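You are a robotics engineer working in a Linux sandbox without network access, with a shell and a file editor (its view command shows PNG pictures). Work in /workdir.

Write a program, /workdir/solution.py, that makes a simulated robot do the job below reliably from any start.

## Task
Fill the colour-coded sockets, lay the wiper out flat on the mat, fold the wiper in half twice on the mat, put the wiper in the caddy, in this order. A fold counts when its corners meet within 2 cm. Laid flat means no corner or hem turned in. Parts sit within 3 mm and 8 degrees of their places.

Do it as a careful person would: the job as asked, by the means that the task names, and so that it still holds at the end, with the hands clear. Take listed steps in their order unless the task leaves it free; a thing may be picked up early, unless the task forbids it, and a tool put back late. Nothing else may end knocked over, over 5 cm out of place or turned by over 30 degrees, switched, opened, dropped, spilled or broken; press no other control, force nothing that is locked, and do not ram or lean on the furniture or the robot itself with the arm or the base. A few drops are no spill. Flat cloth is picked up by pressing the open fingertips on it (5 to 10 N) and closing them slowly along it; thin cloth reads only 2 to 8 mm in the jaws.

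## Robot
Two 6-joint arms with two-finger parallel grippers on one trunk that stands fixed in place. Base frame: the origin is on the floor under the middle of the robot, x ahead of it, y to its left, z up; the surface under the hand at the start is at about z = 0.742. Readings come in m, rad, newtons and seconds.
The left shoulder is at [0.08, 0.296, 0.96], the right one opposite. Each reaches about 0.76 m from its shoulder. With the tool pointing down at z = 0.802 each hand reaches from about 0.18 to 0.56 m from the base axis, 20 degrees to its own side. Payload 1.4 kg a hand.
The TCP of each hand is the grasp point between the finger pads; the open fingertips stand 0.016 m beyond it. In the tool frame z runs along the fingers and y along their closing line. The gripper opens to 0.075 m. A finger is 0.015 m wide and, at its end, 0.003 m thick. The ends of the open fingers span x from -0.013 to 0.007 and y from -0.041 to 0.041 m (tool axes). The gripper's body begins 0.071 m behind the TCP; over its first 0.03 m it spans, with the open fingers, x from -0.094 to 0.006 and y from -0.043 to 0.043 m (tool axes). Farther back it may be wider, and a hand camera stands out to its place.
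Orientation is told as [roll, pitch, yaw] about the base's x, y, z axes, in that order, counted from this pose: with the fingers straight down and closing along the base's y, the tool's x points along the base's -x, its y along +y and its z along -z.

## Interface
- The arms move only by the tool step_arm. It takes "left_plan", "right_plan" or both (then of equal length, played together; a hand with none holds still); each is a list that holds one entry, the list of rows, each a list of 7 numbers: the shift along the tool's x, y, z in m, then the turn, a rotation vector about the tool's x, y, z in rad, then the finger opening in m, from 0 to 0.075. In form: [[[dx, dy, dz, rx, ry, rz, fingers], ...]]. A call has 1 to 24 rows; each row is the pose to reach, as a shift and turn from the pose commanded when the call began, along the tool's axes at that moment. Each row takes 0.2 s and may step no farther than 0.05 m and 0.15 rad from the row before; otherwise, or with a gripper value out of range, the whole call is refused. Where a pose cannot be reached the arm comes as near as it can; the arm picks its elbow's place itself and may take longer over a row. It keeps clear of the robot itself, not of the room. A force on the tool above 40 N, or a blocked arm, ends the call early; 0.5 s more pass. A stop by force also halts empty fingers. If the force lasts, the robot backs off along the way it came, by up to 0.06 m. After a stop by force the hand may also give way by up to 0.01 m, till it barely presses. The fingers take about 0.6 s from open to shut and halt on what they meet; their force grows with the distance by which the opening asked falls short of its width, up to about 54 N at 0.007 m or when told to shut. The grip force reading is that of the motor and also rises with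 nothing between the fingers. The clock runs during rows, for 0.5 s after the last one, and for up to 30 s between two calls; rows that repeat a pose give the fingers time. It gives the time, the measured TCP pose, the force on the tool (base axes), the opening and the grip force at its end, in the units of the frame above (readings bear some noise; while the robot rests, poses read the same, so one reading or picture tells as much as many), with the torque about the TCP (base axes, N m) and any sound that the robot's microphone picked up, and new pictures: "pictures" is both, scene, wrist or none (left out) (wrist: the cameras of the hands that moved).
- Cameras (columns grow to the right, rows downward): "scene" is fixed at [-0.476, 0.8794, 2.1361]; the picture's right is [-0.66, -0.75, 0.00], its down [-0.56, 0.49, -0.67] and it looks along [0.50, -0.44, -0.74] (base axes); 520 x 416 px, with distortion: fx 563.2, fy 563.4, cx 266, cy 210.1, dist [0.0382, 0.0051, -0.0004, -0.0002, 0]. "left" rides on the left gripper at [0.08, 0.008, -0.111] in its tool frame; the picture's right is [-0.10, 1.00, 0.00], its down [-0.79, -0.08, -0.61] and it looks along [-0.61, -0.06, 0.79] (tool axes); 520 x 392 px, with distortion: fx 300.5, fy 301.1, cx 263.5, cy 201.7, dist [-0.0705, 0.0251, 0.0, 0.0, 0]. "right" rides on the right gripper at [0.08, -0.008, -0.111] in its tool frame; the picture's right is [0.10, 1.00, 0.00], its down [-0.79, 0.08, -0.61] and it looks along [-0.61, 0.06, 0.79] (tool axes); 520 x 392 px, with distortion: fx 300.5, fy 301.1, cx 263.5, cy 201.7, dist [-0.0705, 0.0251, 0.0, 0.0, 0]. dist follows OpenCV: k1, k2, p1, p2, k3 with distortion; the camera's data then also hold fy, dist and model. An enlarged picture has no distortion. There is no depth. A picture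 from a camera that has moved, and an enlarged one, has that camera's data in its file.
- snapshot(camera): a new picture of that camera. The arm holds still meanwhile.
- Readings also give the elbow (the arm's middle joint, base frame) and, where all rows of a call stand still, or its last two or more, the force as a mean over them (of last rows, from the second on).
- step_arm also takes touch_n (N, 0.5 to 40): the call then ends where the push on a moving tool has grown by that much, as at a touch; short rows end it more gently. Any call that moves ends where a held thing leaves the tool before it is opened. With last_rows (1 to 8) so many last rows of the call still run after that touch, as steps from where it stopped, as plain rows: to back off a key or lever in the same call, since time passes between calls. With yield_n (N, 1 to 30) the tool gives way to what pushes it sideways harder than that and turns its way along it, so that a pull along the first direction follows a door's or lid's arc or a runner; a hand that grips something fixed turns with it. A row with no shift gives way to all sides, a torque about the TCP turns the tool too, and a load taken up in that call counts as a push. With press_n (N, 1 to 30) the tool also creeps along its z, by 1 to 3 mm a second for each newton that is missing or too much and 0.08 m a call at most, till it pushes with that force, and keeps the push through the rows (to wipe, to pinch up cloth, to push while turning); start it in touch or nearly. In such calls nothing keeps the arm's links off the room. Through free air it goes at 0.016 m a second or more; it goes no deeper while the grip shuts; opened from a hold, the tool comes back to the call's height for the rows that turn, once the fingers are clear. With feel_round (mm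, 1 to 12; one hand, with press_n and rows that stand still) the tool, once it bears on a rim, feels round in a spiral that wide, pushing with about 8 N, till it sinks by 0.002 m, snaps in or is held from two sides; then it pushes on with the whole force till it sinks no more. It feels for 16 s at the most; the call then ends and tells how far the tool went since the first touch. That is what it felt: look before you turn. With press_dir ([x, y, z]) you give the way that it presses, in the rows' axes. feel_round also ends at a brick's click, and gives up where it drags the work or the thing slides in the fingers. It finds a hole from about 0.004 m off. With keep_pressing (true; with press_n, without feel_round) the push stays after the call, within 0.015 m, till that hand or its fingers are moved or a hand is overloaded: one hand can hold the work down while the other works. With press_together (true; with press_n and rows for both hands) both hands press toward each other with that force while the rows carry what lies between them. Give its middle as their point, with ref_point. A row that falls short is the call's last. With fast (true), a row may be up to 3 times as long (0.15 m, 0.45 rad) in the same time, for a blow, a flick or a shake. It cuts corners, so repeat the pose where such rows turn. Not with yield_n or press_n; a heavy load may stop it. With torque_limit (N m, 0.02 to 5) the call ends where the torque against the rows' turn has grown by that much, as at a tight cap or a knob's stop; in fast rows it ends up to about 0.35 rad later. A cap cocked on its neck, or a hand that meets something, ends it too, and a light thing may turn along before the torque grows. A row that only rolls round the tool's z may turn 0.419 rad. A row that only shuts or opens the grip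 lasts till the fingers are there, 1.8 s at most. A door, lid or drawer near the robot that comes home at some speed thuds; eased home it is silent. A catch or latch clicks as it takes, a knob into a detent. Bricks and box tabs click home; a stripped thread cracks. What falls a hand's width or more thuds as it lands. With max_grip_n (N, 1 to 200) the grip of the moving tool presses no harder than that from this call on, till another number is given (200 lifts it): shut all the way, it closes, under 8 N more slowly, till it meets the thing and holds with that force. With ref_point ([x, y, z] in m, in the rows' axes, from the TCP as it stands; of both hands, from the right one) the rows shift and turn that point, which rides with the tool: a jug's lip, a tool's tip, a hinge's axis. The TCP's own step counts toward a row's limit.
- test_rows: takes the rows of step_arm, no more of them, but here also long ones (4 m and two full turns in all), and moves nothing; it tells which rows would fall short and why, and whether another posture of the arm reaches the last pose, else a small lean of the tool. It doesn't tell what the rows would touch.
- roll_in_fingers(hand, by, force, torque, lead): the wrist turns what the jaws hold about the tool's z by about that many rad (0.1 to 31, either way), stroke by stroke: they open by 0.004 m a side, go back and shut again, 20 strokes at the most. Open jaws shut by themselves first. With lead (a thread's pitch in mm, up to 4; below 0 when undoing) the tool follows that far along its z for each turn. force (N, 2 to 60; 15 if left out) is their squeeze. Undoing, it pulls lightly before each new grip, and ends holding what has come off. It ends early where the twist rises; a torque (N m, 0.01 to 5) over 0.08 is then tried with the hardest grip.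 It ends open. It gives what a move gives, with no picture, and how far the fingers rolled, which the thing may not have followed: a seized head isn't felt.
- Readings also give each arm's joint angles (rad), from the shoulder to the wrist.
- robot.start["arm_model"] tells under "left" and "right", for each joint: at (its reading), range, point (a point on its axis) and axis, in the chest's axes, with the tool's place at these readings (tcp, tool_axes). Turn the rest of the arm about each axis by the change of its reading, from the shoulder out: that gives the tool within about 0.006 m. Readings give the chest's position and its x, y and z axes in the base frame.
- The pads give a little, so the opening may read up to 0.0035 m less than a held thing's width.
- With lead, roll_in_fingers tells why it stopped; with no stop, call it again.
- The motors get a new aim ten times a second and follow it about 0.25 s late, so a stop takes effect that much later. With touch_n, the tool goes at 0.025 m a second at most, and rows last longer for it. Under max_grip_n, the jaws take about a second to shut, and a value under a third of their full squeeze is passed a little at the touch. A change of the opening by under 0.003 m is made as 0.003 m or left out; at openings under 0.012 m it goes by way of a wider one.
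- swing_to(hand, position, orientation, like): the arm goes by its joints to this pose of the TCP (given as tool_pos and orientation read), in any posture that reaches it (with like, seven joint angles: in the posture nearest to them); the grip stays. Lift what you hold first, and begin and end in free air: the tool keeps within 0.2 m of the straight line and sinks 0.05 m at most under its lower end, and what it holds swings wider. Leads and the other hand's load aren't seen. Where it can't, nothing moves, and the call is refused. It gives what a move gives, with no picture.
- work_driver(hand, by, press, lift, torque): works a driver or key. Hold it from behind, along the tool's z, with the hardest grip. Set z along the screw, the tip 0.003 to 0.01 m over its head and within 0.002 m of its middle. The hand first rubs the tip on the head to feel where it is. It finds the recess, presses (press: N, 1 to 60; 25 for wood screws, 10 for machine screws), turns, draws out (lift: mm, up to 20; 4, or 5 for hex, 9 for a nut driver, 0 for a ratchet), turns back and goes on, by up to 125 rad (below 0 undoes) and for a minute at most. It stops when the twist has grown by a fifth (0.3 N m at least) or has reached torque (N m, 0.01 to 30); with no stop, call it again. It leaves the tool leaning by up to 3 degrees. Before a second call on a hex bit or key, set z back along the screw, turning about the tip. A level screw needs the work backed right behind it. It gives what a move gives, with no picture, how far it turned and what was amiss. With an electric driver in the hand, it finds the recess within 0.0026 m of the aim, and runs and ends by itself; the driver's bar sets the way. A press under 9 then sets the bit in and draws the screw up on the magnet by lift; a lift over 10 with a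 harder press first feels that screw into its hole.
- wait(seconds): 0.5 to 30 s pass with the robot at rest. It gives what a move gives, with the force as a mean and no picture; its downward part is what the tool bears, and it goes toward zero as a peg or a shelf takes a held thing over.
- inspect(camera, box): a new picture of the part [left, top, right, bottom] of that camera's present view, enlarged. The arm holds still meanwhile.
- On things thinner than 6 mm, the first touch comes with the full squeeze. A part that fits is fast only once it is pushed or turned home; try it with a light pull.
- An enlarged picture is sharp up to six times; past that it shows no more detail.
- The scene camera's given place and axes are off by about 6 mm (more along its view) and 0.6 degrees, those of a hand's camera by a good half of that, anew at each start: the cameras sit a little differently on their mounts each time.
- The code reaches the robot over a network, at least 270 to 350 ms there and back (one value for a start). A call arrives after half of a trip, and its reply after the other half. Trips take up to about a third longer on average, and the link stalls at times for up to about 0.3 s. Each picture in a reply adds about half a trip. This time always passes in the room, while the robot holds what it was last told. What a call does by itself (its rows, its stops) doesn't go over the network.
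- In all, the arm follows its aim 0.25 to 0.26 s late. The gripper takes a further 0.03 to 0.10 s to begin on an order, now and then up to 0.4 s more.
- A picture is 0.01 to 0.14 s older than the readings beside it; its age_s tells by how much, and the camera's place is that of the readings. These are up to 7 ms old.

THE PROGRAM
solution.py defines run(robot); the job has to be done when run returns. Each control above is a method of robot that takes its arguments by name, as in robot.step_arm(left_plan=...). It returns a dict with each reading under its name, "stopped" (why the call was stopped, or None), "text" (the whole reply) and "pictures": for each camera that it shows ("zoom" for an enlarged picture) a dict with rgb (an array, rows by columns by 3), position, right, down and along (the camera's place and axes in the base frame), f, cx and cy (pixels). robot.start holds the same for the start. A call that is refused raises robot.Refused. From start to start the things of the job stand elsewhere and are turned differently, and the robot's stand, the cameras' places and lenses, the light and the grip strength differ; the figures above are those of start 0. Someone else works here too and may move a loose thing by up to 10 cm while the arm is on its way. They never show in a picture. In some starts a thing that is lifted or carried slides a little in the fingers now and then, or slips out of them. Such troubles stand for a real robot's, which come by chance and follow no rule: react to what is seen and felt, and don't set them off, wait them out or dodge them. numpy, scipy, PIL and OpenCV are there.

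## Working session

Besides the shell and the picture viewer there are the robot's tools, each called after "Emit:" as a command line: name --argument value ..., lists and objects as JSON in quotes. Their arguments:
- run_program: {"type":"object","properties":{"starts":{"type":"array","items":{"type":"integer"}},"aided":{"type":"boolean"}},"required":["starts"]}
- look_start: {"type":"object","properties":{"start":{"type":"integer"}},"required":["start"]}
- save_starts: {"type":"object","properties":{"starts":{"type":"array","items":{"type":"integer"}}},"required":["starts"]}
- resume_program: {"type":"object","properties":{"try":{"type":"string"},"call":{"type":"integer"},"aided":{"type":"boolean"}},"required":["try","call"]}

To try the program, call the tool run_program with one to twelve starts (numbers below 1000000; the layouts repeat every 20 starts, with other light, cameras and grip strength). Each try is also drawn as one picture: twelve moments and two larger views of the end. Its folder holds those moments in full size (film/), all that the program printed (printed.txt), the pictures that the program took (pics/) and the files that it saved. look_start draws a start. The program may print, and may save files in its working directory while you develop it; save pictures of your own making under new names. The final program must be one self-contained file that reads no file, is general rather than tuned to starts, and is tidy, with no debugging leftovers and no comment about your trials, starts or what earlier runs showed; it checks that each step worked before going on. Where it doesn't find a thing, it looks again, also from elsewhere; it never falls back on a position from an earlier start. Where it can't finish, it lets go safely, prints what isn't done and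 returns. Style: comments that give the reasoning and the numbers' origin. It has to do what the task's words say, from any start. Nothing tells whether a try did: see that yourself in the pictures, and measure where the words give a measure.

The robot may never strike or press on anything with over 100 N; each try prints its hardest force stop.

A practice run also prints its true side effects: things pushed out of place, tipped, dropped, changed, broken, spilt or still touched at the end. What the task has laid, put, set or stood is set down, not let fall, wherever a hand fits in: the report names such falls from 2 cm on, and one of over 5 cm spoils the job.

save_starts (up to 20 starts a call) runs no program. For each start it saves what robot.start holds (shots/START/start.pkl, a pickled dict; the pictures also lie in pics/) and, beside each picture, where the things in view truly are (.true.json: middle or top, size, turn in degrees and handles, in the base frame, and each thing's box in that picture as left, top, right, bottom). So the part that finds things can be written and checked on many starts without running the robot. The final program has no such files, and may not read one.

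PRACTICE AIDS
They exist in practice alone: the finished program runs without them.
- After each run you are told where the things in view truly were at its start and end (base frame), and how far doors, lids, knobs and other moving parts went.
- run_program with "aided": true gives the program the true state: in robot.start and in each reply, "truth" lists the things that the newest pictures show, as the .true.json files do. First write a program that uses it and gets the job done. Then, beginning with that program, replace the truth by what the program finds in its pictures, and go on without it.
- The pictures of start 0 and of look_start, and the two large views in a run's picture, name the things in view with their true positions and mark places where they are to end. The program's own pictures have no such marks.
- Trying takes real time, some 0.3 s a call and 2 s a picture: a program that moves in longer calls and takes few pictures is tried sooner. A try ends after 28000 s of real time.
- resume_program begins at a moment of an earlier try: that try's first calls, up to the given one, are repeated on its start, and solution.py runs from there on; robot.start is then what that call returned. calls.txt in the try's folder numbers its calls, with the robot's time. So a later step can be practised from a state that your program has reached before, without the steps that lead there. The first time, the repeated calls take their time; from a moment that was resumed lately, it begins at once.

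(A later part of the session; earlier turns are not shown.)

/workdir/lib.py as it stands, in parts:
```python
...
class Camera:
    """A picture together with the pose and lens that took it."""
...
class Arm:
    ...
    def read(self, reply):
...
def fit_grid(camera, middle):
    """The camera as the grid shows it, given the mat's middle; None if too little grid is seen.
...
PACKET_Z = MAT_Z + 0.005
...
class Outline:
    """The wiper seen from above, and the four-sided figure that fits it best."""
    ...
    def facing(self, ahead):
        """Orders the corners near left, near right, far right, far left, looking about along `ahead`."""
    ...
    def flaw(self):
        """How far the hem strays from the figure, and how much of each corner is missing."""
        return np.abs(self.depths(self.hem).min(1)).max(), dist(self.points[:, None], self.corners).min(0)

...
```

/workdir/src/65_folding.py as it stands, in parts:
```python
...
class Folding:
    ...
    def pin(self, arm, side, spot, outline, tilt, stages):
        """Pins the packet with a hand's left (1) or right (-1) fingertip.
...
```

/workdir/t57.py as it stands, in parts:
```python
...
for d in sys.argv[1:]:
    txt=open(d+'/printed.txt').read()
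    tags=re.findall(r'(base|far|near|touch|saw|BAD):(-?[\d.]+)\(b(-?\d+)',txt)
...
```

View /workdir/tmp/sheet3.png

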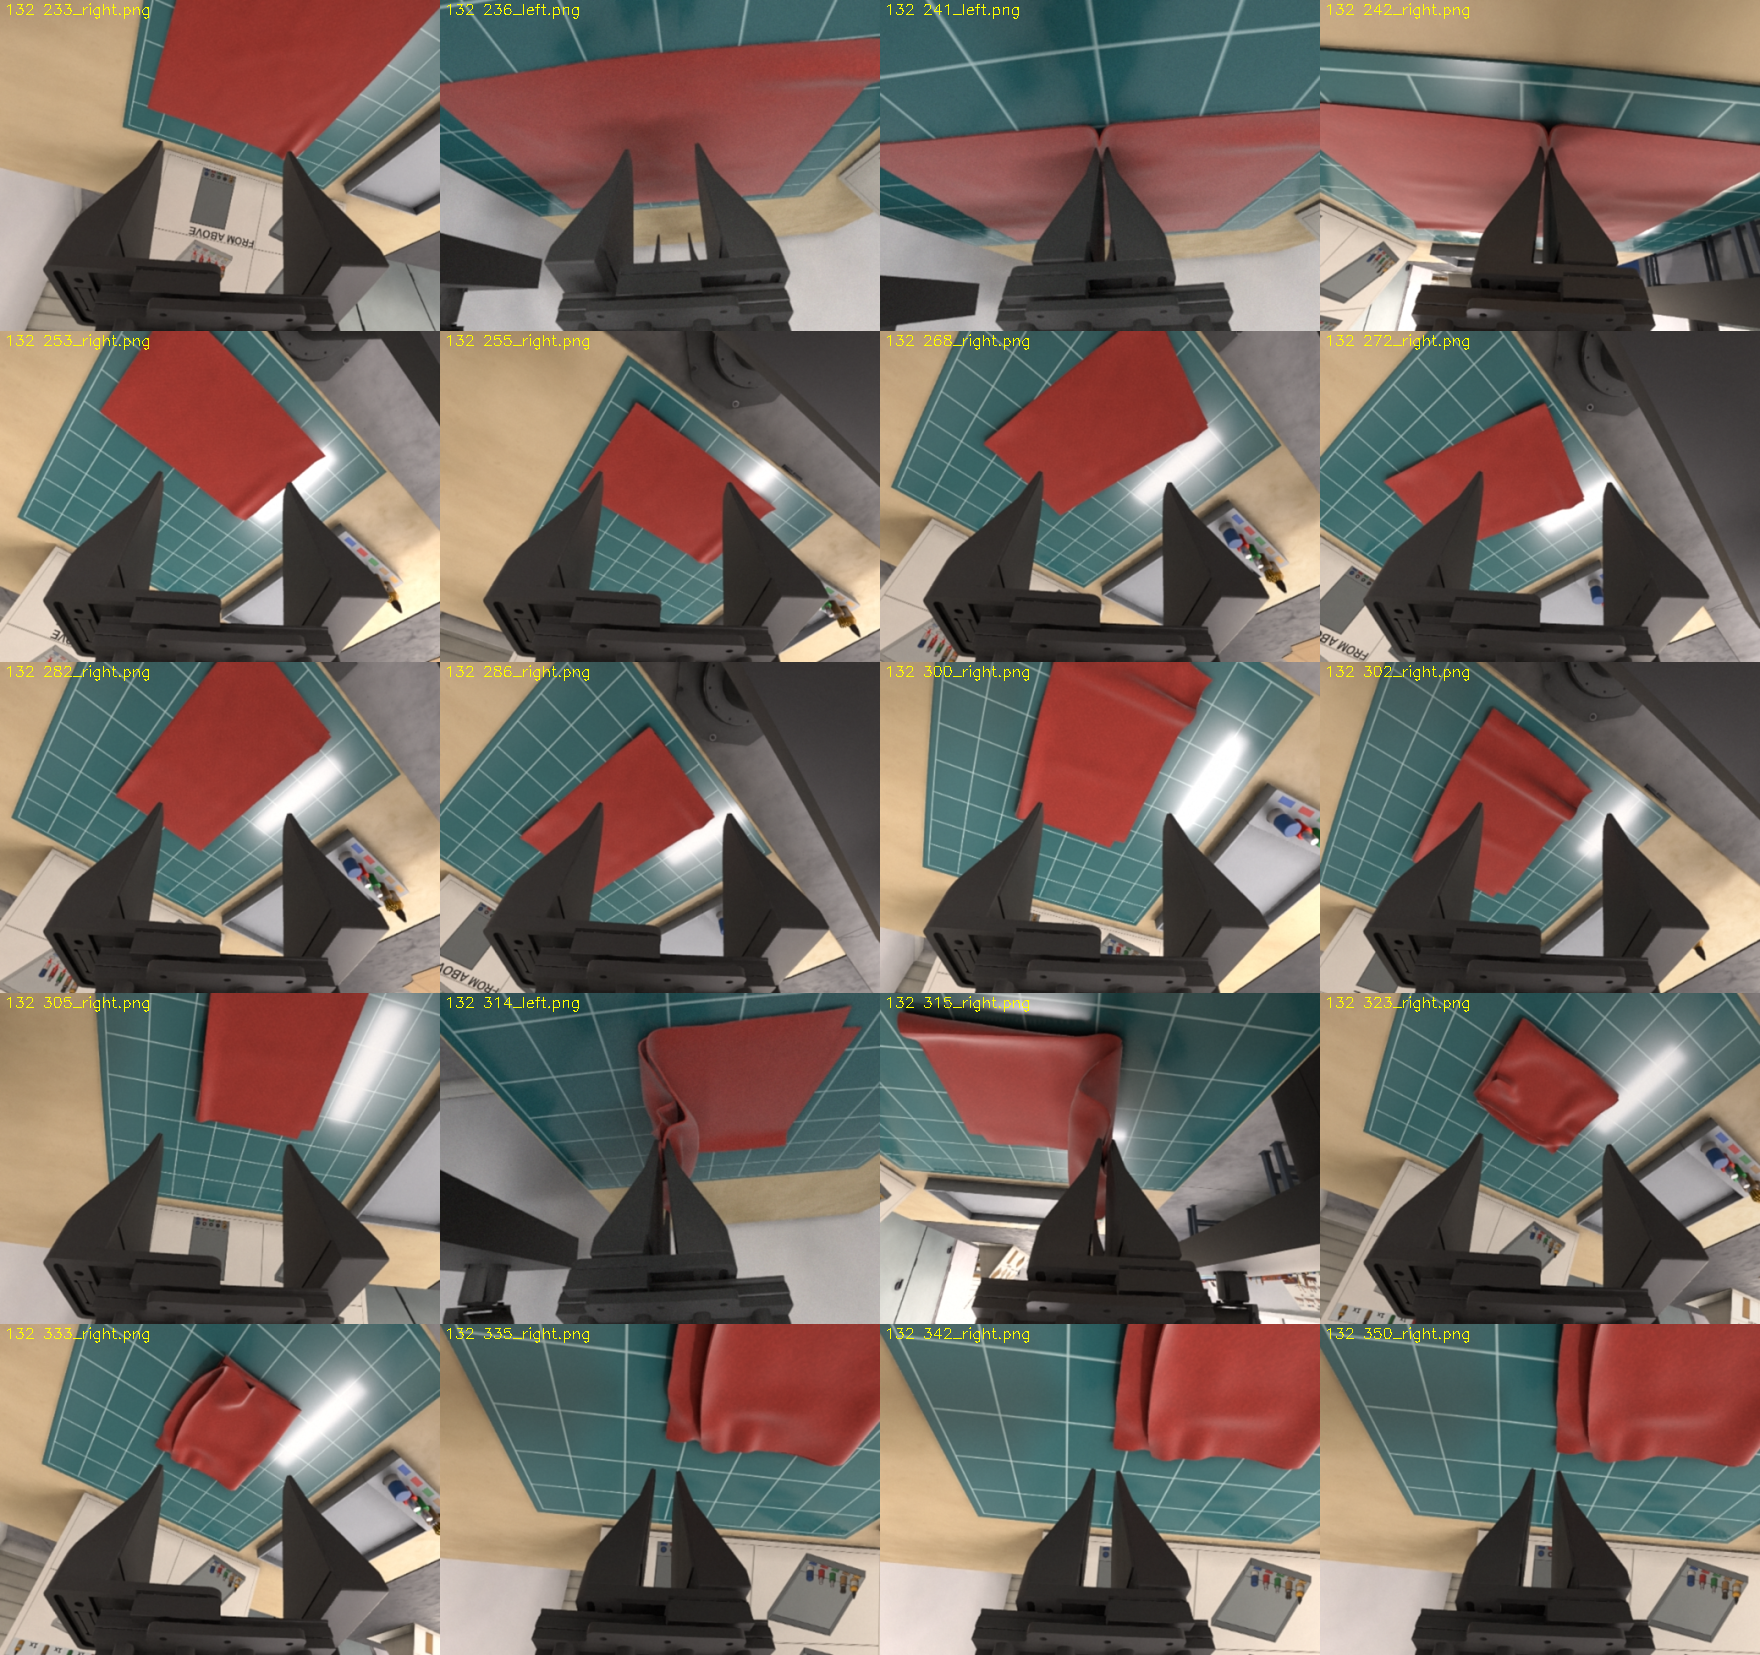

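View /workdir/tmp/sheet4.png

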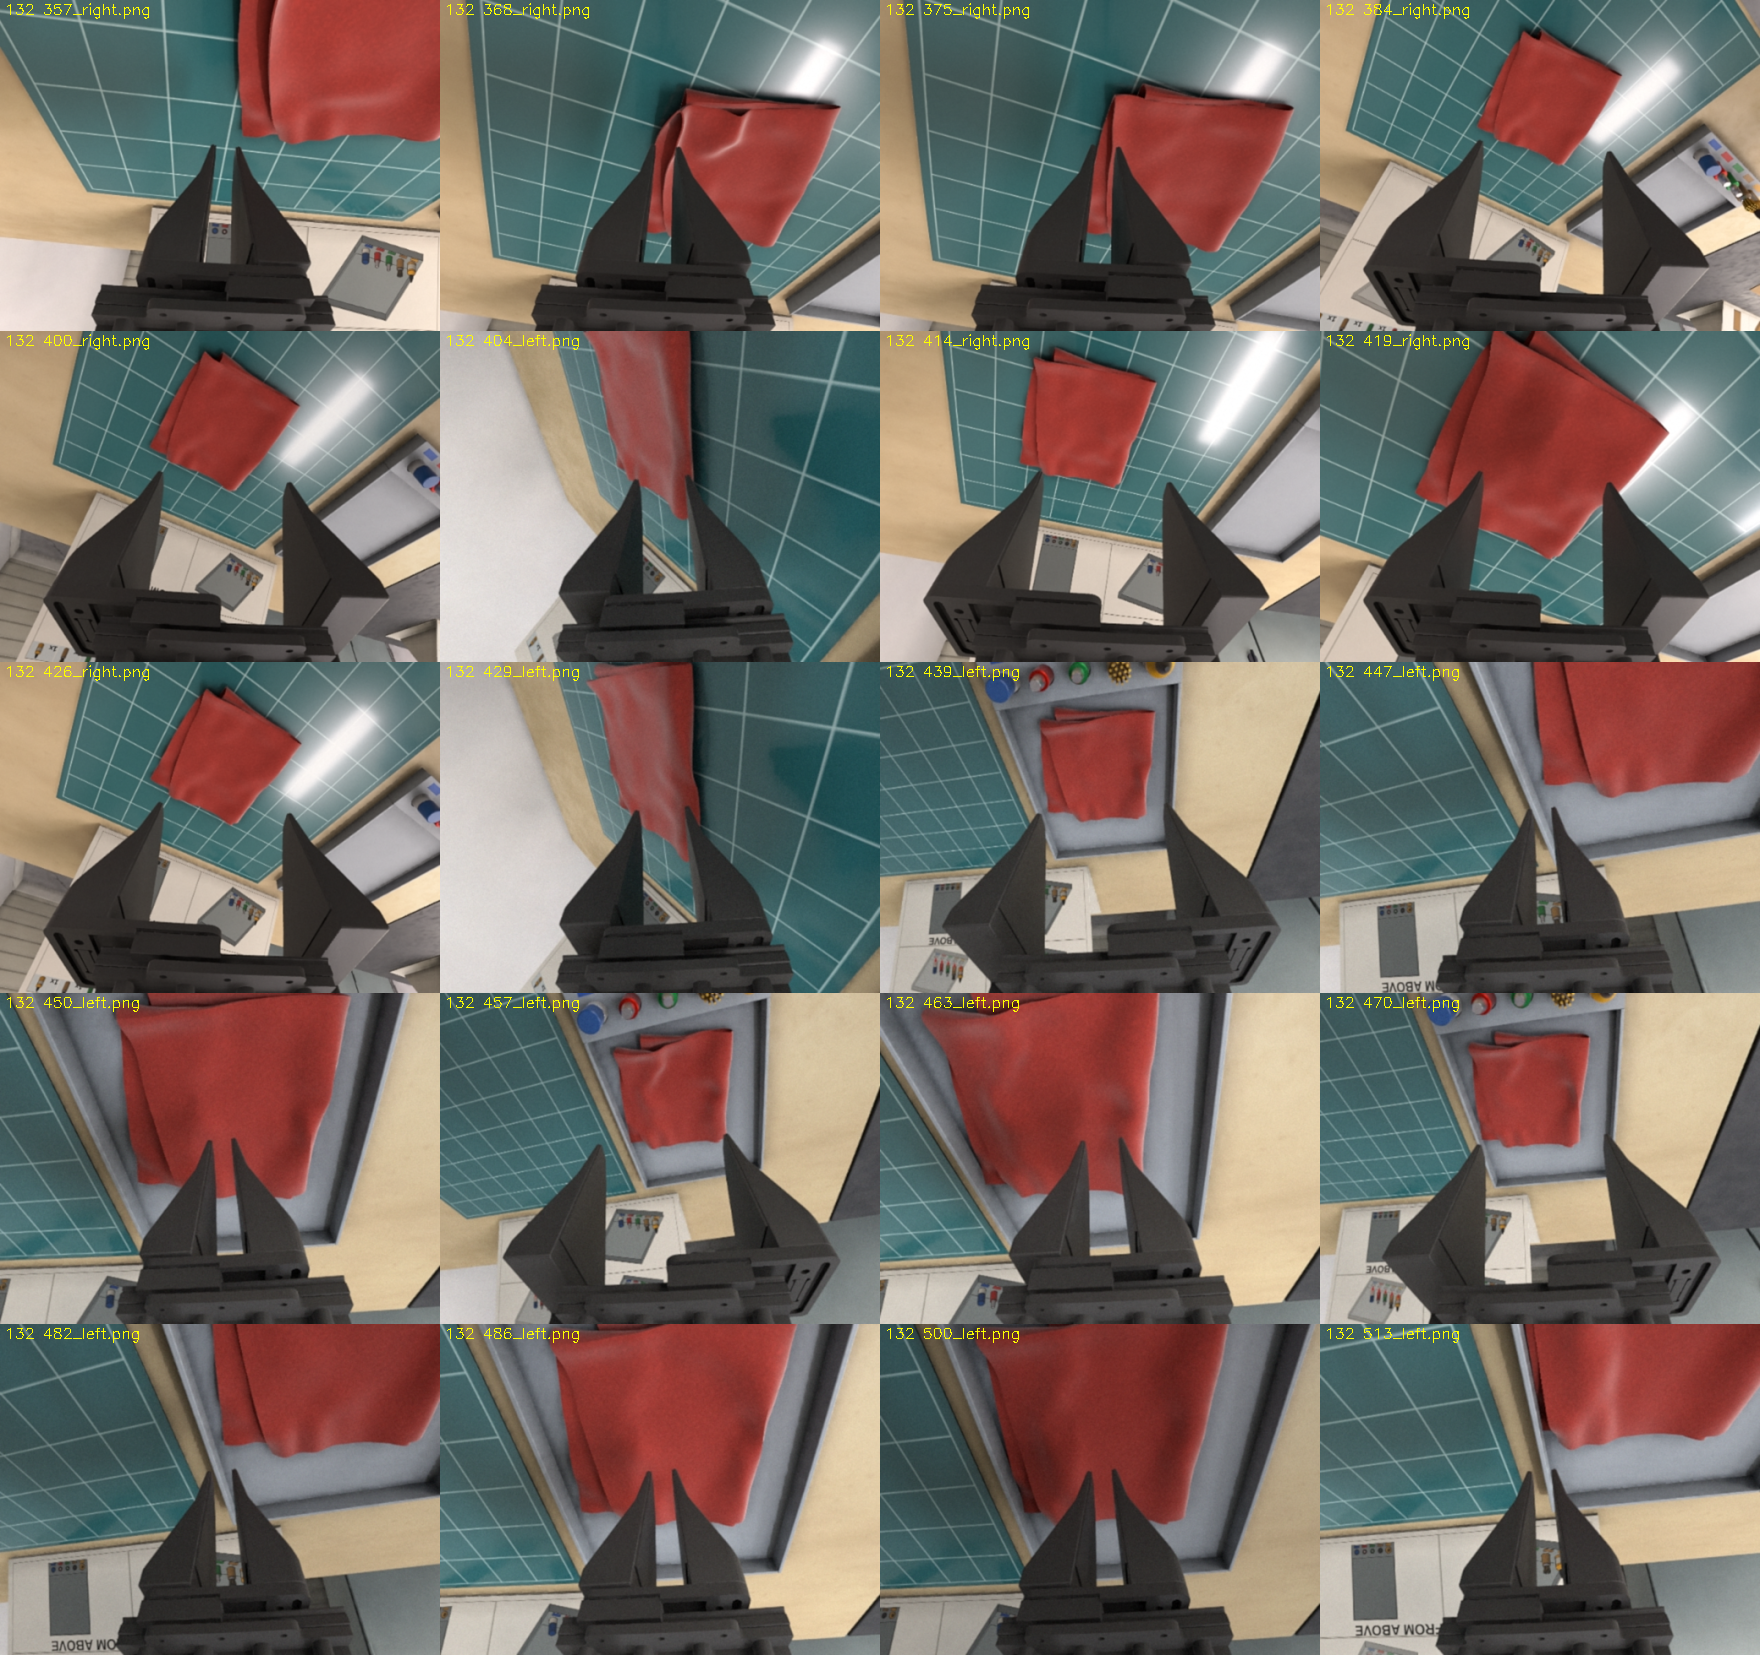

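```bash
cd /workdir && cat dev.py | head -70; echo ----; for r in $(seq 165 192); do n=$(ls -d runs/${r}_* 2>/dev/null | wc -l); c=$(grep -l "clean pleat" runs/${r}_*/printed.txt 2>/dev/null | tr '\n' ' ' | sed 's/runs\///g; s/\/printed.txt//g'); s=$(grep -l "all the wiper" runs/${r}_*/printed.txt 2>/dev/null | tr '\n' ' ' | sed 's/runs\///g; s/\/printed.txt//g'); echo "$r n=$n pleat: $c | scoop: $s"; done
```

```text
# ======================= DEV =======================
import pickle, time as _time, traceback, glob, os
np.set_printoptions(linewidth=200, suppress=True, precision=4)
class Tap:
    def __init__(s, robot): s._r=robot; s.start=robot.start; s.Refused=robot.Refused; s.log=[('start',{},robot.start)]; s.truth={}; s._t(robot.start); s.base=0
    def _t(s,o):
        for t in o.get('truth',[]) or []: s.truth[t['name']+('_top' if 'top' in t else '')]=t
    def __getattr__(s,n):
        def f(**k):
            o=getattr(s._r,n)(**k); s.log.append((n,k,o)); s._t(o); return o
        return f
def _key(o): return np.r_[o['time_s']*0.01,o['left_joint angles'],o['right_joint angles']]
def checkpoint(rig,tag):
    r=rig.robot; o=r.wait(seconds=0.5); rig.robot=None
    n=r.base+len(r.log)-1
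    blob=pickle.dumps((rig,r.start,r.truth,n,tag)); rig.robot=r
    f='/workdir/tmp/states/%d_%d'%(_time.time()*1000,os.getpid())
    open(f+'.pkl','wb').write(blob); np.save(f+'.npy',_key(o)); open('trace.txt','a').write(f'CP {tag} {n}\n')
def _rebind():
    import sys,types
    m=sys.modules.get(Rig.__module__)
    if m is None or getattr(m,'Rig',None) is not Rig:
        m=types.ModuleType(Rig.__module__); m.__dict__.update(globals()); sys.modules[Rig.__module__]=m
def begin(tap):
    _rebind()
    if tap.start['time_s']<0.01:
        rig=Rig(tap); rig.tag='start'; return rig
    k=_key(tap.start); fs=sorted(glob.glob('/workdir/tmp/states/*.npy'))[::-1]
    d=[np.abs(np.load(f)-k).max() for f in fs]; f=fs[int(np.argmin(d))]
    now=tap.start; exact=min(d)<0.002
    if not exact:
        sp=tap._r.snapshot(camera='scene')['pictures']['scene']['position']
        for f in fs:
            rig,start,truth,n,tag=pickle.load(open(f[:-4]+'.pkl','rb'))
            if dist(rig.scene.p,sp)<1e-3: break
        else: raise SystemExit('no state')
        print('loose state',tag)
    rig,start,truth,n,tag=pickle.load(open(f[:-4]+'.pkl','rb'))
    tap.start=start; tap.truth={**truth,**tap.truth}; tap.base=n; rig.robot=tap; rig.tag=tag if exact else 'loose'
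    for a in rig.arms:
        a.read(now); a.anchored=exact
        if not exact: a.command=a.read_p,a.read_R; a.gap=a.width
    return rig
def variant():
    n=int(open('/workdir/tmp/variant').read()); open('/workdir/tmp/variant','w').write(str(n+1)); print('variant',n); return n
def offset(rig): return rig.mat-np.array(rig.robot.truth['mat_top']['top'][:2])
def peek(rig,c=None,half=0.3):
    c=at(rig.mat+[-0.05,0],0.75) if c is None else c; p=rig.scene; u,v=p.pixel(c); w=p.f*half/((c-p.p)@p.R[:,2])
    rig.robot.inspect(camera='scene',box=[int(max(u-w,0)),int(max(v-0.8*w,0)),int(min(u+w,520)),int(min(v+0.8*w,416))])
    t=rig.robot.truth.get('wiper')
    if t: return np.array(t['own_corners'])[:,:2]+offset(rig)
def tell(rig,tag,c=None,half=0.3):
    W=peek(rig,c,half); t=rig.robot.truth['wiper']; z=np.array(t['own_corners'])[:,2]-MAT_Z
    print(tag,np.round(np.c_[W,z]*1000).astype(int).tolist(),'top',round((t['top_z']-MAT_Z)*1000),t['lies_open'],'sides',np.round(dist(W,np.roll(W,1,0))*1000).astype(int),'gaps',[round(a.width*1000,1) for a in rig.arms])
    return W
_CAMS=[]; _look=Rig.look
def _spy(rig,arm,box=None):
    c=_look(rig,arm,box); r=rig.robot
    _CAMS.append(dict(cam=dict(c.__dict__),arm=arm.name,pose=arm.pose,width=arm.width,mount=arm.mount(),mat=rig.mat,truth=dict(r.truth),n=r.base+len(r.log)-1,note=getattr(rig,'note',''),zoom=box is not None)); return c
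Rig.look=_spy
def run(robot):
    tap=Tap(robot)
    try: experiment(tap)
    except Exception: traceback.print_exc(limit=-3)
    finally: pickle.dump([(n,k,{a:b for a,b in o.items() if a!='pictures'}) for n,k,o in tap.log],open('log.pkl','wb')); pickle.dump(_CAMS,open('cams.pkl','wb'))
----
165 n=1 pleat:  | scoop: 
166 n=1 pleat:  | scoop: 
167 n=1 pleat:  | scoop: 
168 n=1 pleat:  | scoop: 
169 n=1 pleat:  | scoop: 
170 n=1 pleat:  | scoop: 
171 n=1 pleat:  | scoop: 
172 n=1 pleat:  | scoop: 
173 n=1 pleat:  | scoop: 
174 n=1 pleat:  | scoop: 
175 n=1 pleat:  | scoop: 
176 n=1 pleat:  | scoop: 
177 n=1 pleat:  | scoop: 
178 n=1 pleat:  | scoop: 
179 n=1 pleat:  | scoop: 
180 n=1 pleat:  | scoop: 
181 n=1 pleat:  | scoop: 
182 n=1 pleat:  | scoop: 
183 n=12 pleat:  | scoop: 
184 n=12 pleat:  | scoop: 
185 n=12 pleat:  | scoop: 
186 n=12 pleat: 186_start98  | scoop: 186_start63 186_start70 186_start72 186_start75 186_start77 186_start79 186_start88 186_start98 
187 n=12 pleat:  | scoop: 
188 n=12 pleat:  | scoop: 
189 n=12 pleat:  | scoop: 
190 n=12 pleat:  | scoop: 190_start74 
191 n=12 pleat:  | scoop: 
192 n=12 pleat: 192_start132  | scoop: 192_start128 192_start132 
```

```bash
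cd /workdir && cat > mine.py <<'E'
import glob,re,ast,sys,numpy as np
matY={0:-.07,1:-.12,3:-.12,4:-.12,5:-.12,8:-.12,10:-.12,2:-.02,6:-.12,13:-.12,7:-.12,9:-.12,11:-.07,12:-.07,15:-.07,17:-.07,14:-.02,16:-.07,18:-.02,19:-.07}
rows=[]
for r in sys.argv[1:]:
  for d in sorted(glob.glob(f'runs/{r}_start*')):
    try: L=open(d+'/trace.txt').read().splitlines()
    except: continue
    s=int(d.split('start')[1]); cy=(matY[s%20]+.345)*1000
    txt=open(d+'/printed.txt').read(); n=txt.count('all the wiper')
    idx=[i for i,l in enumerate(L) if ' scooped ' in l]
    if not idx: continue
    i=idx[-1]; w=float(re.search(r' w([-\d.]+),',L[i]).group(1))
    prev=[l for l in L[:i] if ' seen ' in l][-1]; nxt=[l for l in L[i:] if ' seen ' in l]
    if not nxt: continue
    C=lambda l: np.array(ast.literal_eval(l.split()[3]))
    a,b=C(prev),C(nxt[0])
    rows.append((w,d[5:],n,int(b[1,1]-cy),int(a[0,1]-a[1,1]),int(b[0,1]-b[1,1]),re.search(r'size\[.*?\]',nxt[0]).group(0)))
for r in sorted(rows): print(*r)
E
python mine.py 183 184 185 186 187 189 190; cat runs/186_start98/printed.txt
```

```text
2.8 186_start70 3 -70 17 22 size[172 139]
2.9 187_start72 0 -71 10 23 size[169 140]
2.9 190_start52 0 -68 12 21 size[170 138]
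3.0 189_start41 0 -62 -12 -1 size[171 140]
3.1 187_start67 0 -58 -12 -3 size[171 140]
3.2 184_start61 0 -75 -1 24 size[170 138]
3.2 190_start59 0 -88 9 26 size[169 141]
3.3 186_start75 2 -68 21 25 size[171 147]
3.4 184_start86 0 -65 -3 20 size[164 132]
3.4 186_start77 2 -62 20 29 size[170 145]
3.4 187_start73 0 -59 -10 -2 size[169 139]
3.4 187_start75 0 -41 4 7 size[170 141]
3.4 189_start37 0 -58 -4 1 size[171 139]
3.5 186_start98 2 -48 23 27 size[167 139]
3.5 187_start80 0 -60 -8 4 size[170 140]
3.6 184_start96 0 -55 -9 1 size[168 137]
3.6 186_start79 1 -98 15 27 size[171 146]
3.6 187_start70 0 -70 -2 11 size[170 140]
3.6 190_start63 0 -90 6 7 size[170 140]
3.7 186_start80 0 -67 14 20 size[170 138]
3.7 186_start88 1 -96 13 29 size[169 144]
3.7 187_start65 0 -71 -2 2 size[169 140]
3.7 189_start40 0 -74 -9 0 size[169 140]
3.7 189_start44 0 -81 -10 0 size[171 139]
3.8 184_start74 0 -72 2 21 size[165 138]
3.8 190_start57 0 -77 6 15 size[172 139]
3.9 184_start69 0 -63 -9 20 size[170 133]
3.9 186_start67 0 -63 -4 0 size[171 140]
3.9 186_start73 0 -68 11 26 size[169 139]
3.9 190_start73 0 -66 0 3 size[169 139]
4.0 184_start71 0 -36 -5 8 size[168 135]
4.0 187_start63 0 -73 -2 3 size[170 139]
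4.0 187_start98 0 -48 -4 1 size[171 139]
4.0 189_start38 0 -55 1 4 size[170 138]
4.0 190_start61 0 -71 -2 2 size[169 138]
4.1 187_start88 0 -83 1 8 size[166 137]
4.2 189_start47 0 -63 2 3 size[169 139]
4.3 186_start63 1 -89 17 35 size[170 144]
4.4 189_start42 0 -58 1 3 size[170 139]
4.5 190_start55 0 -82 8 22 size[171 140]
4.6 184_start47 0 -76 3 21 size[170 135]
4.6 189_start43 0 -76 2 8 size[173 140]
4.8 189_start54 0 -61 -2 4 size[170 140]
5.2 184_start82 0 -67 -1 26 size[168 137]
5.5 189_start51 0 -70 -1 11 size[171 143]
6.1 190_start74 1 -81 27 39 size[174 147]
6.7 184_start40 0 -55 -8 7 size[173 138]
7.0 187_start77 0 -50 4 6 size[169 140]
7.4 190_start58 0 -53 5 6 size[172 138]
7.5 187_start79 0 -70 -4 2 size[169 140]
7.7 186_start72 1 -74 23 34 size[170 143]
8.0 184_start78 0 -89 4 29 size[170 139]
8.0 190_start70 0 -93 6 24 size[168 140]
8.3 186_start65 0 -72 1 8 size[169 140]
8.4 184_start64 0 -100 8 50 size[172 150]
8.4 184_start68 0 -88 4 30 size[165 138]
8.6 189_start48 0 -67 3 10 size[169 139]
8.6 189_start49 0 -77 0 11 size[168 140]
8.6 190_start76 0 -69 5 8 size[170 139]
8.8 190_start72 0 -72 13 19 size[172 139]
trying again: the fingers didn't catch a clean pleat
trying again: the fingers didn't catch a clean pleat
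trying again: the fingers didn't catch all the wiper's layers
trying again: the fingers didn't catch all the wiper's layers
F8 F2 F4 F4 [2.0,2.0] S8 S8 S8 S8 S7 S8 [3.0,3.7] P28(-12,16,0|-11,3,16|-23,6,14) P26 h11 P21(-11,14,0|-5,3,16|-16,8,7) h-6 P21 P21 cad0 P23(-11,15,0|-6,3,16|-20,10,6) cad0 P25(-11,15,0|-8,3,16|-22,10,6) scoop3.5 cad0 P30(-13,16,0|-14,7,16|-26,14,5) h19 P19(-3,14,0|0,5,16|-10,12,7) h11 P19 h11
```

```bash
cd /workdir && cat > mine2.py <<'E'
import glob,re,ast,sys,numpy as np
rows=[]
for r in sys.argv[1:]:
  for d in sorted(glob.glob(f'runs/{r}_start*')):
    try: L=open(d+'/trace.txt').read().splitlines()
    except: continue
    C=lambda l: np.array(ast.literal_eval(l.split()[3]))
    F=[l for l in L if l.endswith('folds0')]; S=[l for l in L if l.endswith('folds1')]; Pk=[l for l in L if l.endswith('folds2')]
    if not(F and S and Pk): continue
    top=lambda l:int(re.search(r'top(\d+)',l).group(1))
    i=L.index(S[-1]); pin=[l for l in L[i:] if ' pinched ' in l]
    if not pin: continue
    w=re.search(r' w(\S+)',pin[0]).group(1)
    W=C(S[-1]); W2=C([l for l in L if l.endswith('folds2')][0])
    # after turning
    P2=C(Pk[min(3,len(Pk)-1)])
    sp=lambda W:int(np.linalg.norm(W[:,None]-W,axis=-1).max())
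    rows.append((top(S[-1]),d[5:],'F',top(F[-1]),'near',(W[0]-W[3]).tolist() if W[0,0]<W[1,0] else (W[1]-W[2]).tolist(),w,'P',sp(W2),sp(P2)))
rows.sort()
for r in rows: print(*r)
E
python mine2.py 183 184 185 186 187 189 190; grep -n "" runs/186_start98/trace.txt | grep -v CP | cut -c1-170 | head -16
```

```text
7 187_start79 F 6 near [0, -3, -1] 4.2,3.8 P 24 12
8 183_start51 F 6 near [-1, -3, -1] 6.5,4.1 P 22 13
8 184_start47 F 3 near [-1, -7, -1] 4.8,3.5 P 26 13
8 185_start40 F 3 near [0, -7, -1] 3.7,3.9 P 18 16
8 189_start51 F 6 near [-1, -5, -1] 4.1,3.8 P 32 25
9 183_start48 F 3 near [1, -7, -1] 3.6,3.9 P 17 15
9 183_start62 F 3 near [1, -6, -1] 4.0,4.0 P 16 16
9 183_start66 F 6 near [-2, -5, -1] 5.2,3.6 P 22 14
9 185_start78 F 4 near [-1, -7, -1] 3.9,3.9 P 25 13
9 186_start67 F 3 near [1, -7, -1] 3.6,3.9 P 20 10
9 186_start70 F 3 near [-1, -8, -1] 4.8,3.6 P 37 16
9 186_start79 F 6 near [-1, -4, -1] 3.9,3.9 P 28 12
9 187_start73 F 3 near [0, -7, -1] 3.9,3.9 P 23 15
9 189_start44 F 3 near [1, -7, -1] 3.3,3.7 P 18 16
9 190_start59 F 6 near [-1, -4, 0] 8.4,3.6 P 27 16
10 183_start60 F 3 near [0, -7, -1] 3.7,3.7 P 17 11
10 184_start69 F 3 near [0, -8, -1] 4.2,3.9 P 21 19
10 184_start86 F 6 near [0, -4, -1] 4.2,3.7 P 19 13
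10 185_start24 F 3 near [0, -7, -1] 3.9,6.2 P 19 9
10 185_start35 F 3 near [0, -7, -1] 4.0,4.0 P 30 15
10 185_start38 F 5 near [-1, -7, -1] 4.0,4.0 P 27 11
10 185_start54 F 4 near [-1, -8, -1] 3.9,3.9 P 21 12
10 185_start64 F 3 near [-1, -8, 0] 3.6,3.8 P 23 12
10 186_start63 F 4 near [0, -8, -1] 4.0,4.0 P 40 17
10 186_start65 F 4 near [-2, -8, 0] 3.9,3.7 P 27 15
10 186_start73 F 4 near [-1, -8, -1] 3.6,3.6 P 38 20
10 186_start80 F 3 near [-1, -8, -1] 3.7,3.7 P 41 19
10 186_start88 F 3 near [-1, -9, -1] 3.7,3.7 P 27 17
10 187_start65 F 5 near [-1, -8, 0] 3.7,3.9 P 25 14
10 187_start88 F 3 near [0, -8, -1] 3.7,3.7 P 26 16
10 189_start40 F 3 near [0, -8, -1] 3.5,3.9 P 19 16
10 189_start41 F 3 near [0, -7, -1] 3.6,3.6 P 17 17
10 190_start55 F 3 near [-1, -8, -1] 3.8,3.7 P 27 16
10 190_start58 F 4 near [1, -7, -1] 3.5,6.0 P 20 11
10 190_start61 F 3 near [0, -6, -1] 4.5,4.0 P 20 9
10 190_start72 F 8 near [-2, -7, 0] 4.0,3.8 P 30 20
10 190_start73 F 3 near [-1, -8, -1] 3.9,3.6 P 26 14
11 183_start41 F 3 near [0, -8, -1] 4.2,3.9 P 32 14
11 183_start44 F 4 near [0, -8, -1] 3.7,3.7 P 30 14
11 183_start47 F 3 near [-2, -9, 0] 4.2,4.0 P 25 14
11 184_start68 F 4 near [-1, -8, 0] 4.2,3.8 P 29 17
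11 184_start71 F 6 near [-2, -5, -1] 4.0,3.7 P 20 15
11 184_start74 F 3 near [0, -8, -1] 3.2,4.1 P 24 18
11 184_start78 F 4 near [-1, -7, -1] 3.9,3.6 P 25 16
11 184_start82 F 4 near [1, -8, -1] 3.6,3.9 P 17 11
11 184_start96 F 4 near [0, -8, -1] 4.2,4.0 P 17 14
11 185_start27 F 3 near [0, -8, -1] 3.1,3.6 P 18 18
11 186_start72 F 7 near [-3, -8, 0] 3.8,4.0 P 34 24
11 186_start77 F 3 near [0, -8, -1] 5.3,3.7 P 29 20
11 187_start67 F 3 near [-1, -9, 0] 3.9,3.9 P 19 18
11 187_start72 F 8 near [-3, -8, 0] 5.8,4.1 P 29 18
11 187_start98 F 4 near [-1, -8, 0] 7.3,3.7 P 28 14
11 189_start43 F 4 near [-1, -8, -1] 4.0,3.6 P 21 13
11 189_start47 F 3 near [-2, -8, 0] 7.7,3.7 P 27 14
11 190_start52 F 7 near [-4, -6, -2] 4.8,3.8 P 30 20
11 190_start63 F 4 near [-1, -8, 0] 3.6,4.0 P 34 16
11 190_start70 F 3 near [-1, -8, -1] 3.6,3.6 P 26 16
11 190_start74 F 3 near [1, -7, -1] 2.3,4.1 P 22 21
11 190_start76 F 3 near [-1, -8, -1] 3.9,3.5 P 28 15
12 183_start38 F 4 near [-1, -8, 0] 4.0,4.7 P 27 17
12 183_start49 F 3 near [-2, -9, 0] 4.0,3.6 P 26 12
12 183_start54 F 3 near [-1, -8, -1] 3.9,6.6 P 26 14
12 183_start76 F 4 near [-1, -8, -1] 3.9,6.2 P 25 17
12 184_start61 F 3 near [-1, -8, 0] 4.0,3.7 P 26 13
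12 184_start64 F 3 near [-1, -8, 0] 6.3,4.9 P 34 15
12 185_start42 F 4 near [1, -6, -1] 4.1,4.1 P 18 14
12 185_start53 F 3 near [0, -7, -1] 3.4,4.1 P 25 12
12 185_start68 F 3 near [0, -8, -1] 3.8,3.8 P 26 17
12 186_start75 F 3 near [0, -9, -1] 3.4,7.3 P 26 14
12 187_start63 F 4 near [-2, -9, 0] 4.0,8.3 P 30 12
12 187_start70 F 4 near [-1, -8, -1] 3.6,4.0 P 22 12
12 187_start75 F 3 near [-1, -8, -1] 4.0,3.7 P 25 15
12 187_start77 F 3 near [0, -8, -1] 3.8,3.8 P 24 15
12 187_start80 F 3 near [1, -7, -1] 3.7,4.3 P 17 14
12 189_start37 F 3 near [0, -8, -1] 4.2,3.9 P 25 15
12 189_start42 F 4 near [0, -8, -1] 4.1,3.7 P 23 15
12 189_start48 F 3 near [-1, -8, -1] 3.9,3.9 P 28 14
12 189_start54 F 3 near [-2, -8, 0] 3.9,6.6 P 24 10
12 190_start57 F 3 near [0, -8, -1] 3.5,5.5 P 22 10
13 184_start40 F 3 near [1, -5, -1] 3.7,3.9 P 19 16
13 185_start28 F 3 near [0, -8, -1] 3.9,4.3 P 28 18
13 189_start38 F 4 near [-1, -7, -1] 4.0,4.3 P 27 13
13 189_start49 F 3 near [-1, -8, 0] 4.0,4.0 P 26 13
17 186_start98 F 4 near [-1, -1, -6] 3.0,3.7 P 27 21
3:171 seen t257 [[385,-195,2],[298,-448,-3],[618,-556,-1],[703,-291,-1]] top8 w33.5,75.0 | size[333 267] flaw4 [5 3 1 2] err[4 3 5 4] uns0 folds0
5:187 seen t280 [[423,-144,2],[335,-405,0],[651,-510,-1],[742,-247,-1]] top2 w33.5,75.0 | size[333 274] flaw6 [6 2 3 5] err[3 2 3 3] uns0 folds0
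7:203 seen t303 [[463,-54,2],[335,-298,0],[630,-453,-1],[761,-208,1]] top4 w33.5,75.0 | size[333 275] flaw4 [5 2 1 4] err[1 1 3 2] uns0 folds0
9:220 seen t331 [[357,95,2],[342,-181,2],[674,-200,1],[692,77,1]] top4 w33.5,74.7 | size[332 275] flaw4 [6 3 2 4] err[2 2 2 4] uns0 folds0
10:231 pinched t348 [[376,97,2],[354,-179,2],[660,-201,1],[680,77,1]] top15 w2.0,2.0
12:247 seen t378 [[494,91,1],[493,-184,1],[497,-185,3],[502,92,2]] top12 w40.0,75.0 | size[167 277] flaw5 [2 7 3 3] err[7 3 1 2] uns0 folds1
14:263 seen t405 [[368,88,1],[635,16,1],[637,19,3],[370,96,2]] top11 w40.0,75.0 | size[167 278] flaw3 [4 2 3 3] err[8 4 1 2] uns0 folds1
16:278 seen t426 [[350,66,1],[625,39,1],[626,44,3],[350,74,2]] top10 w40.0,75.0 | size[168 278] flaw3 [4 2 3 3] err[8 4 1 1] uns0 folds1
18:295 seen t450 [[347,60,1],[623,42,1],[625,46,3],[347,68,2]] top10 w40.0,75.0 | size[168 277] flaw4 [4 3 3 4] err[9 4 0 2] uns0 folds1
20:314 seen t484 [[347,61,1],[614,44,1],[611,50,2],[347,60,3]] top15 w40.0,75.0 | size[168 270] flaw5 [7 5 4 9] err[5 6 2 6] uns0 folds1
22:335 seen t520 [[340,62,1],[609,44,1],[605,51,2],[341,63,7]] top17 w40.3,75.0 | size[170 272] flaw7 [8 4 4 4] err[5 6 4 4] uns0 folds1
23:343 pinched t534 [[367,51,9],[604,44,1],[593,60,1],[367,54,12]] top24 w3.0,3.7
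25:355 seen t556 [[588,51,15],[611,44,1],[600,60,1],[600,47,17]] top29 w44.5,75.0 | size[167 139] flaw8 [ 4  3 11  6] err[26  9 16 16] uns0 folds2
27:368 seen t580 [[622,-77,14],[616,-99,1],[631,-87,1],[619,-87,17]] top30 w44.5,75.0 | size[166 137] flaw9 [ 4  2 11  4] err[19 12 10 12] uns0 folds2
28:384 flattened t608 [[631,-68,8],[625,-85,1],[638,-72,1],[627,-80,17]] top30 w44.5,34.3
30:388 seen t612 [[631,-68,8],[625,-85,1],[638,-72,1],[627,-80,17]] top30 w44.5,74.2 | size[166 138] flaw9 [ 3  4 10  2] err[15  9 12  7] uns0 folds2
```

```bash
cd /workdir && grep -n "CP" runs/186_start98/trace.txt | sed -n 9,13p; python - <<'E'
import pickle,numpy as np,glob
L=pickle.load(open('runs/186_start98/log.pkl','rb'))
for i in list(range(297,308))+list(range(318,328))+list(range(338,344)):
    n,k,o=L[i]
    if n=='step_arm': print(i,n,[len(v[0]) for a,v in k.items() if 'plan' in a],o['time_s'],'gaps',o['left_finger_gap'],o['right_finger_gap'],o['stopped'],np.round(o['left_tool_pos'],4),np.round(o['right_tool_pos'],4),o['left_ft_force'][2])
# widths at the check in all runs
W=[]
for d in sorted(glob.glob('runs/18[3-79]_*')+glob.glob('runs/190_*')):
    try: L=pickle.load(open(d+'/log.pkl','rb'))
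    except: continue
    w=[(o['left_finger_gap'],o['right_finger_gap']) for n,k,o in L if n=='step_arm' and 'left_plan' in k and 'right_plan' in k and len(k['left_plan'][0])>8 and k['left_plan'][0][0][6]>0.02 and k['left_plan'][0][-1][6]==0]
    W+=[(round(a*1e3,1),round(b*1e3,1),d[5:]) for a,b in w[1:]]
print(sorted(W)[:14]); print(sorted(W,key=lambda w:w[1])[:6]); print(len(W))
E
cat c10.py; ls c*.py; cat mk.sh
```

```text
17:CP wiper 286
19:CP wiper 306
21:CP wiper 325
24:CP wiper 351
26:CP wiper 364
299 step_arm [3, 3] 457.4 gaps 0.04 0.04 None [0.3733 0.0493 0.7787] [ 0.3656 -0.0716  0.7821] 0.9
300 step_arm [5, 5] 459.2 gaps 0.04 0.04 None [0.3684 0.0523 0.7604] [ 0.3601 -0.0733  0.7666] 6.5
301 step_arm [13, 13] 462.7 gaps 0.0027 0.0037 None [0.3799 0.0519 0.761 ] [ 0.3685 -0.0759  0.766 ] 9.3
302 step_arm [12, 12] 466.1 gaps 0.04 0.04 None [0.3717 0.0496 0.7619] [ 0.3636 -0.0726  0.7688] 1.6
303 step_arm [4, 4] 467.7 gaps 0.04 0.04 None [0.3717 0.0496 0.7619] [ 0.363  -0.0727  0.7682] 0.6
304 step_arm [4, 4] 469.4 gaps 0.04 0.04 None [0.3713 0.05   0.8136] [ 0.3619 -0.0741  0.8191] -0.9
305 step_arm [2, 2] 470.6 gaps 0.04 0.04 None [0.3703 0.0501 0.8826] [ 0.3603 -0.0761  0.8887] 0.2
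307 step_arm [15] 475.8 gaps 0.04 0.04 None [0.2846 0.4193 0.947 ] [ 0.3605 -0.0759  0.8887] 0.1
318 step_arm [3, 3] 491.4 gaps 0.04 0.04 None [0.3683 0.0471 0.7778] [ 0.3605 -0.0758  0.782 ] 0.6
319 step_arm [5, 5] 493.2 gaps 0.04 0.04 None [0.3616 0.0505 0.7603] [ 0.3559 -0.0762  0.7663] 8.3
320 step_arm [13, 13] 496.7 gaps 0.0027 0.0037 None [0.3723 0.0494 0.7611] [ 0.3651 -0.0775  0.7658] 8.1
321 step_arm [12, 12] 499.9 gaps 0.0403 0.0403 None [0.3647 0.0469 0.7622] [ 0.3611 -0.0746  0.7681] -0.3
322 step_arm [4, 4] 501.6 gaps 0.0403 0.0403 None [0.3649 0.047  0.7621] [ 0.3611 -0.0746  0.7682] 1.1
323 step_arm [4, 4] 503.2 gaps 0.0403 0.0403 None [0.3645 0.0493 0.814 ] [ 0.3601 -0.0777  0.8188] -1.5
324 step_arm [2, 2] 504.4 gaps 0.0403 0.0403 None [0.364  0.0507 0.8838] [ 0.358  -0.0795  0.8883] -0.2
326 step_arm [15] 509.6 gaps 0.0403 0.0403 None [0.2828 0.4187 0.9472] [ 0.3588 -0.0804  0.8884] -1.0
327 step_arm [6] 511.7 gaps 0.0403 0.075 None [0.2831 0.419  0.947 ] [ 0.4569 -0.0735  0.9396] -1.0
339 step_arm [3, 3] 527.8 gaps 0.0403 0.04 None [0.3633 0.0488 0.7786] [ 0.3548 -0.0749  0.7817] 0.7
340 step_arm [5, 5] 529.7 gaps 0.0403 0.04 None [0.3589 0.0505 0.7605] [ 0.3516 -0.077   0.7662] 8.1
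341 step_arm [13, 13] 533.1 gaps 0.0032 0.0037 None [0.3693 0.0495 0.7611] [ 0.3598 -0.0779  0.7658] 8.8
342 step_arm [2, 2] 534.3 gaps 0.003 0.0037 None [0.3779 0.0461 0.7655] [ 0.3728 -0.0739  0.7707] 0.4
[(2.7, 3.7, '186_start98'), (2.7, 3.7, '186_start98'), (3.2, 3.7, '186_start98'), (3.2, 4.1, '184_start74'), (3.3, 3.7, '189_start44'), (3.4, 3.6, '185_start27'), (3.5, 3.9, '189_start40'), (3.5, 6.4, '190_start57'), (3.5, 8.4, '185_start53'), (3.6, 3.6, '185_start64'), (3.6, 3.6, '189_start41'), (3.6, 3.6, '190_start70'), (3.6, 3.9, '183_start48'), (3.6, 3.9, '184_start82')]
[(5.1, 3.5, '184_start47'), (4.3, 3.5, '190_start76'), (4.3, 3.6, '183_start49'), (7.6, 3.6, '183_start66'), (3.4, 3.6, '185_start27'), (3.6, 3.6, '185_start64')]
86
_cs=corner_seen; BIAS=[0]
def corner_seen(c,near,outward): return _cs(c,near,outward)+[BIAS[0],0]
_f2=Folding.fold_second
def _fold2(s,o):
    BIAS[0]=-0.005
    try: _f2(s,o)
    finally: BIAS[0]=0
Folding.fold_second=_fold2
c1.py
c10.py
c2.py
c3.py
c4.py
c9.py
cdev.py
corners.py
corners2.py
#!/bin/bash
# mk.sh exp.py... -> solution.py with the dev harness ; lib.py for offline use
cat src/[1-8]*.py > lib.py
cat lib.py dev.py "$@" > solution.py
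python3 -m py_compile solution.py
```

```bash
cd /workdir && python - <<'E'
import pickle,numpy as np,glob,re,ast
for d in sorted(glob.glob('runs/186_*')+glob.glob('runs/190_start74')):
    L=pickle.load(open(d+'/log.pkl','rb'))
    w=[round(o['left_finger_gap']*1e3,1) for n,k,o in L if n=='step_arm' and 'left_plan' in k and 'right_plan' not in k and len(k['left_plan'][0])>8 and abs(k['left_plan'][0][0][6]-0.028)<1e-4 and k['left_plan'][0][-1][6]==0]
    print(d[5:],w, open(d+'/printed.txt').read().splitlines()[-1].split('scoop')[-1][:200])
R=[]
for d in sorted(glob.glob('runs/18[4679]_*')+glob.glob('runs/190_*')):
    L=[l for l in open(d+'/trace.txt').read().splitlines() if ' seen ' in l]
    l=L[-1]; W=np.array(ast.literal_eval(l.split()[3])); sp=int(np.linalg.norm(W[:,None]-W,axis=-1).max())
    m=re.search(r'size\[\s*(\d+)\s+(\d+)\] flaw(\d+) \[(.*?)\]',l)
    R.append((max(map(int,m.group(4).split())),int(m.group(3)),int(m.group(1)),int(m.group(2)),sp,int(np.ptp(W[:,0])),d[5:]))
R.sort(); print(R[-8:]); print('max stray',sorted(r[1] for r in R)[-5:],'size',sorted(r[2] for r in R)[-5:])
E
```

```text
186_start63 [2.6, 4.3] 4.3 cad0 P38(-17,-1,2|-24,-3,15|-35,-4,15) h32 P17(-2,-1,2|5,-3,16|-4,-4,14) h10
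186_start65 [8.3] 8.3 cad0 P15(2,1,2|-1,-2,14|-8,-2,13) h10
186_start67 [3.9] 3.9 cad0 P9(1,2,2|4,-1,8|0,-2,9) h5
186_start70 [0.0, 2.0, 2.4, 2.8] 2.8 cad0 P25(-2,2,1|-7,-2,15|-22,3,12) h19 P17(-1,2,1|6,-2,15|-9,2,14) h14 P19(3,2,2|11,-2,15|-4,2,14) h15 P23(10,3,1|19,-1,13|3,3,14) h15 P33(21,5,0|31,1,12|15,4,14) P33 P33 P33 P33 P33
186_start72 [3.4, 7.7] 7.7 cad0 P38(-15,6,1|-23,4,16|-34,-1,16) h31 P27(15,3,0|7,2,16|-7,-1,15) h17 P28(22,2,0|15,1,15|0,-2,17) h16 P24(24,2,0|18,1,15|9,-1,18) h9
186_start73 [3.9] 3.9 cad0 P32(-6,11,1|-6,5,14|-26,5,17) h20 P18(-1,9,1|9,4,14|-7,4,16) h15 P22(0,9,2|20,3,9|3,1,18) h16 P26(0,8,2|25,1,8|14,0,16) h9
186_start75 [2.9, 3.4, 3.3] 3.3 cad0 P27(-0,2,2|-19,-7,13|-25,-4,8) h26 P23(15,1,0|-1,-8,13|-2,-7,14) h18 P20(19,-1,0|9,-8,14|9,-7,15) h11 P20 h11
186_start77 [3.0, 3.4, 3.4] 3.4 cad0 P33(1,3,2|-24,-3,14|-29,-3,15) h28 P27(16,1,0|-3,-3,14|-5,-3,16) h18 P20(19,-2,0|12,-5,14|9,-4,17) h6
186_start79 [2.9, 3.6] 3.6 cad0 P30(0,3,2|-23,-1,13|-27,0,12) h28 P18(3,-1,0|-1,-4,17|-3,-2,16) h7
186_start80 [3.7] 3.7 cad0 P24(-11,12,1|-6,1,15|-20,4,13) h17 P21(-5,11,1|6,-1,15|-7,2,13) h14 P20(-2,9,1|9,-1,14|-4,1,14) h13 P25(0,9,2|20,-3,12|5,-1,15) h14 P29(2,9,2|27,-4,8|12,-2,14) h14
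186_start88 [3.1, 3.7] 3.7 cad0 P33(1,2,2|-19,-6,15|-29,-6,15) h28 P25(14,0,1|-2,-7,15|-5,-7,15) h14 P18(14,-1,0|9,-5,15|6,-6,15) h3
186_start98 [3.2, 3.2, 3.5] 3.5 cad0 P30(-13,16,0|-14,7,16|-26,14,5) h19 P19(-3,14,0|0,5,16|-10,12,7) h11 P19 h11
190_start74 [2.6, 6.1] 6.1 cad0 P41(-0,5,2|-27,6,14|-39,9,5) h36 P14(3,4,2|-1,7,11|-5,8,10) h5
[(8, 9, 172, 150, 53, 17, '184_start64'), (9, 7, 165, 138, 25, 12, '184_start74'), (9, 7, 170, 138, 26, 5, '184_start61'), (9, 8, 170, 148, 33, 5, '186_start70'), (10, 6, 174, 138, 13, 8, '190_start74'), (11, 7, 168, 140, 24, 3, '186_start72'), (11, 7, 168, 142, 19, 14, '186_start98'), (11, 9, 168, 137, 18, 5, '184_start96')]
max stray [9, 9, 9, 10, 10] size [172, 173, 173, 173, 174]
```

```bash
cd /workdir && cat src/[1-8]*.py > lib.py && python - <<'E'
from lib import *
import json,glob
from PIL import Image
for s,mat,ks in ((132,(.47,-.07),(439,457,470,479,493,508,511)),(128,(.52,-.12),(369,389,399))):
  for k in ks:
    f=f'runs/192_start{s}/pics/{k}_left'
    j=json.load(open(f+'.json')); j['rgb']=np.array(Image.open(f+'.png').convert('RGB'))
    if 'f' not in j: j['f']=j['fx']
    c=Camera(j); g=fit_grid(c,np.array(mat)); 
    o=Outline([g or c],np.array(mat)+[.04,.345],PACKET_Z).facing(np.array([1.,0]))
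    st,m=o.flaw(); print(s,k,g is not None,(o.size*1e3).round(),round(st*1e3),(m*1e3).round(),((o.corners-np.array(mat)-[0,.345])[:,1]*1e3).round())
E
```

```text
132 439 True [168. 151.] 13 [ 3. 10.  7.  8.] [ 81. -63. -94.  60.]
132 457 True [168. 150.] 11 [ 6.  2. 11.  4.] [  69.  -79. -106.   44.]
132 470 True [167. 152.] 10 [7. 2. 7. 5.] [  71.  -78. -105.   48.]
132 479 True [168. 152.] 12 [4. 6. 5. 5.] [ 77. -73. -96.  55.]
132 493 True [168. 153.] 13 [ 8.  3. 14.  6.] [  63.  -93. -105.   45.]
132 508 True [168. 149.] 13 [ 6.  2. 15.  5.] [  54.  -99. -104.   40.]
132 511 True [161. 148.] 10 [ 7.  0. 14.  5.] [  53.  -98. -105.   40.]
128 369 True [170. 142.] 8 [7. 7. 3. 3.] [  61.  -82. -101.   37.]
128 389 True [169. 138.] 6 [3. 6. 4. 3.] [  53.  -81. -107.   33.]
128 399 True [168. 146.] 5 [4. 5. 4. 4.] [  57.  -82. -102.   48.]
```

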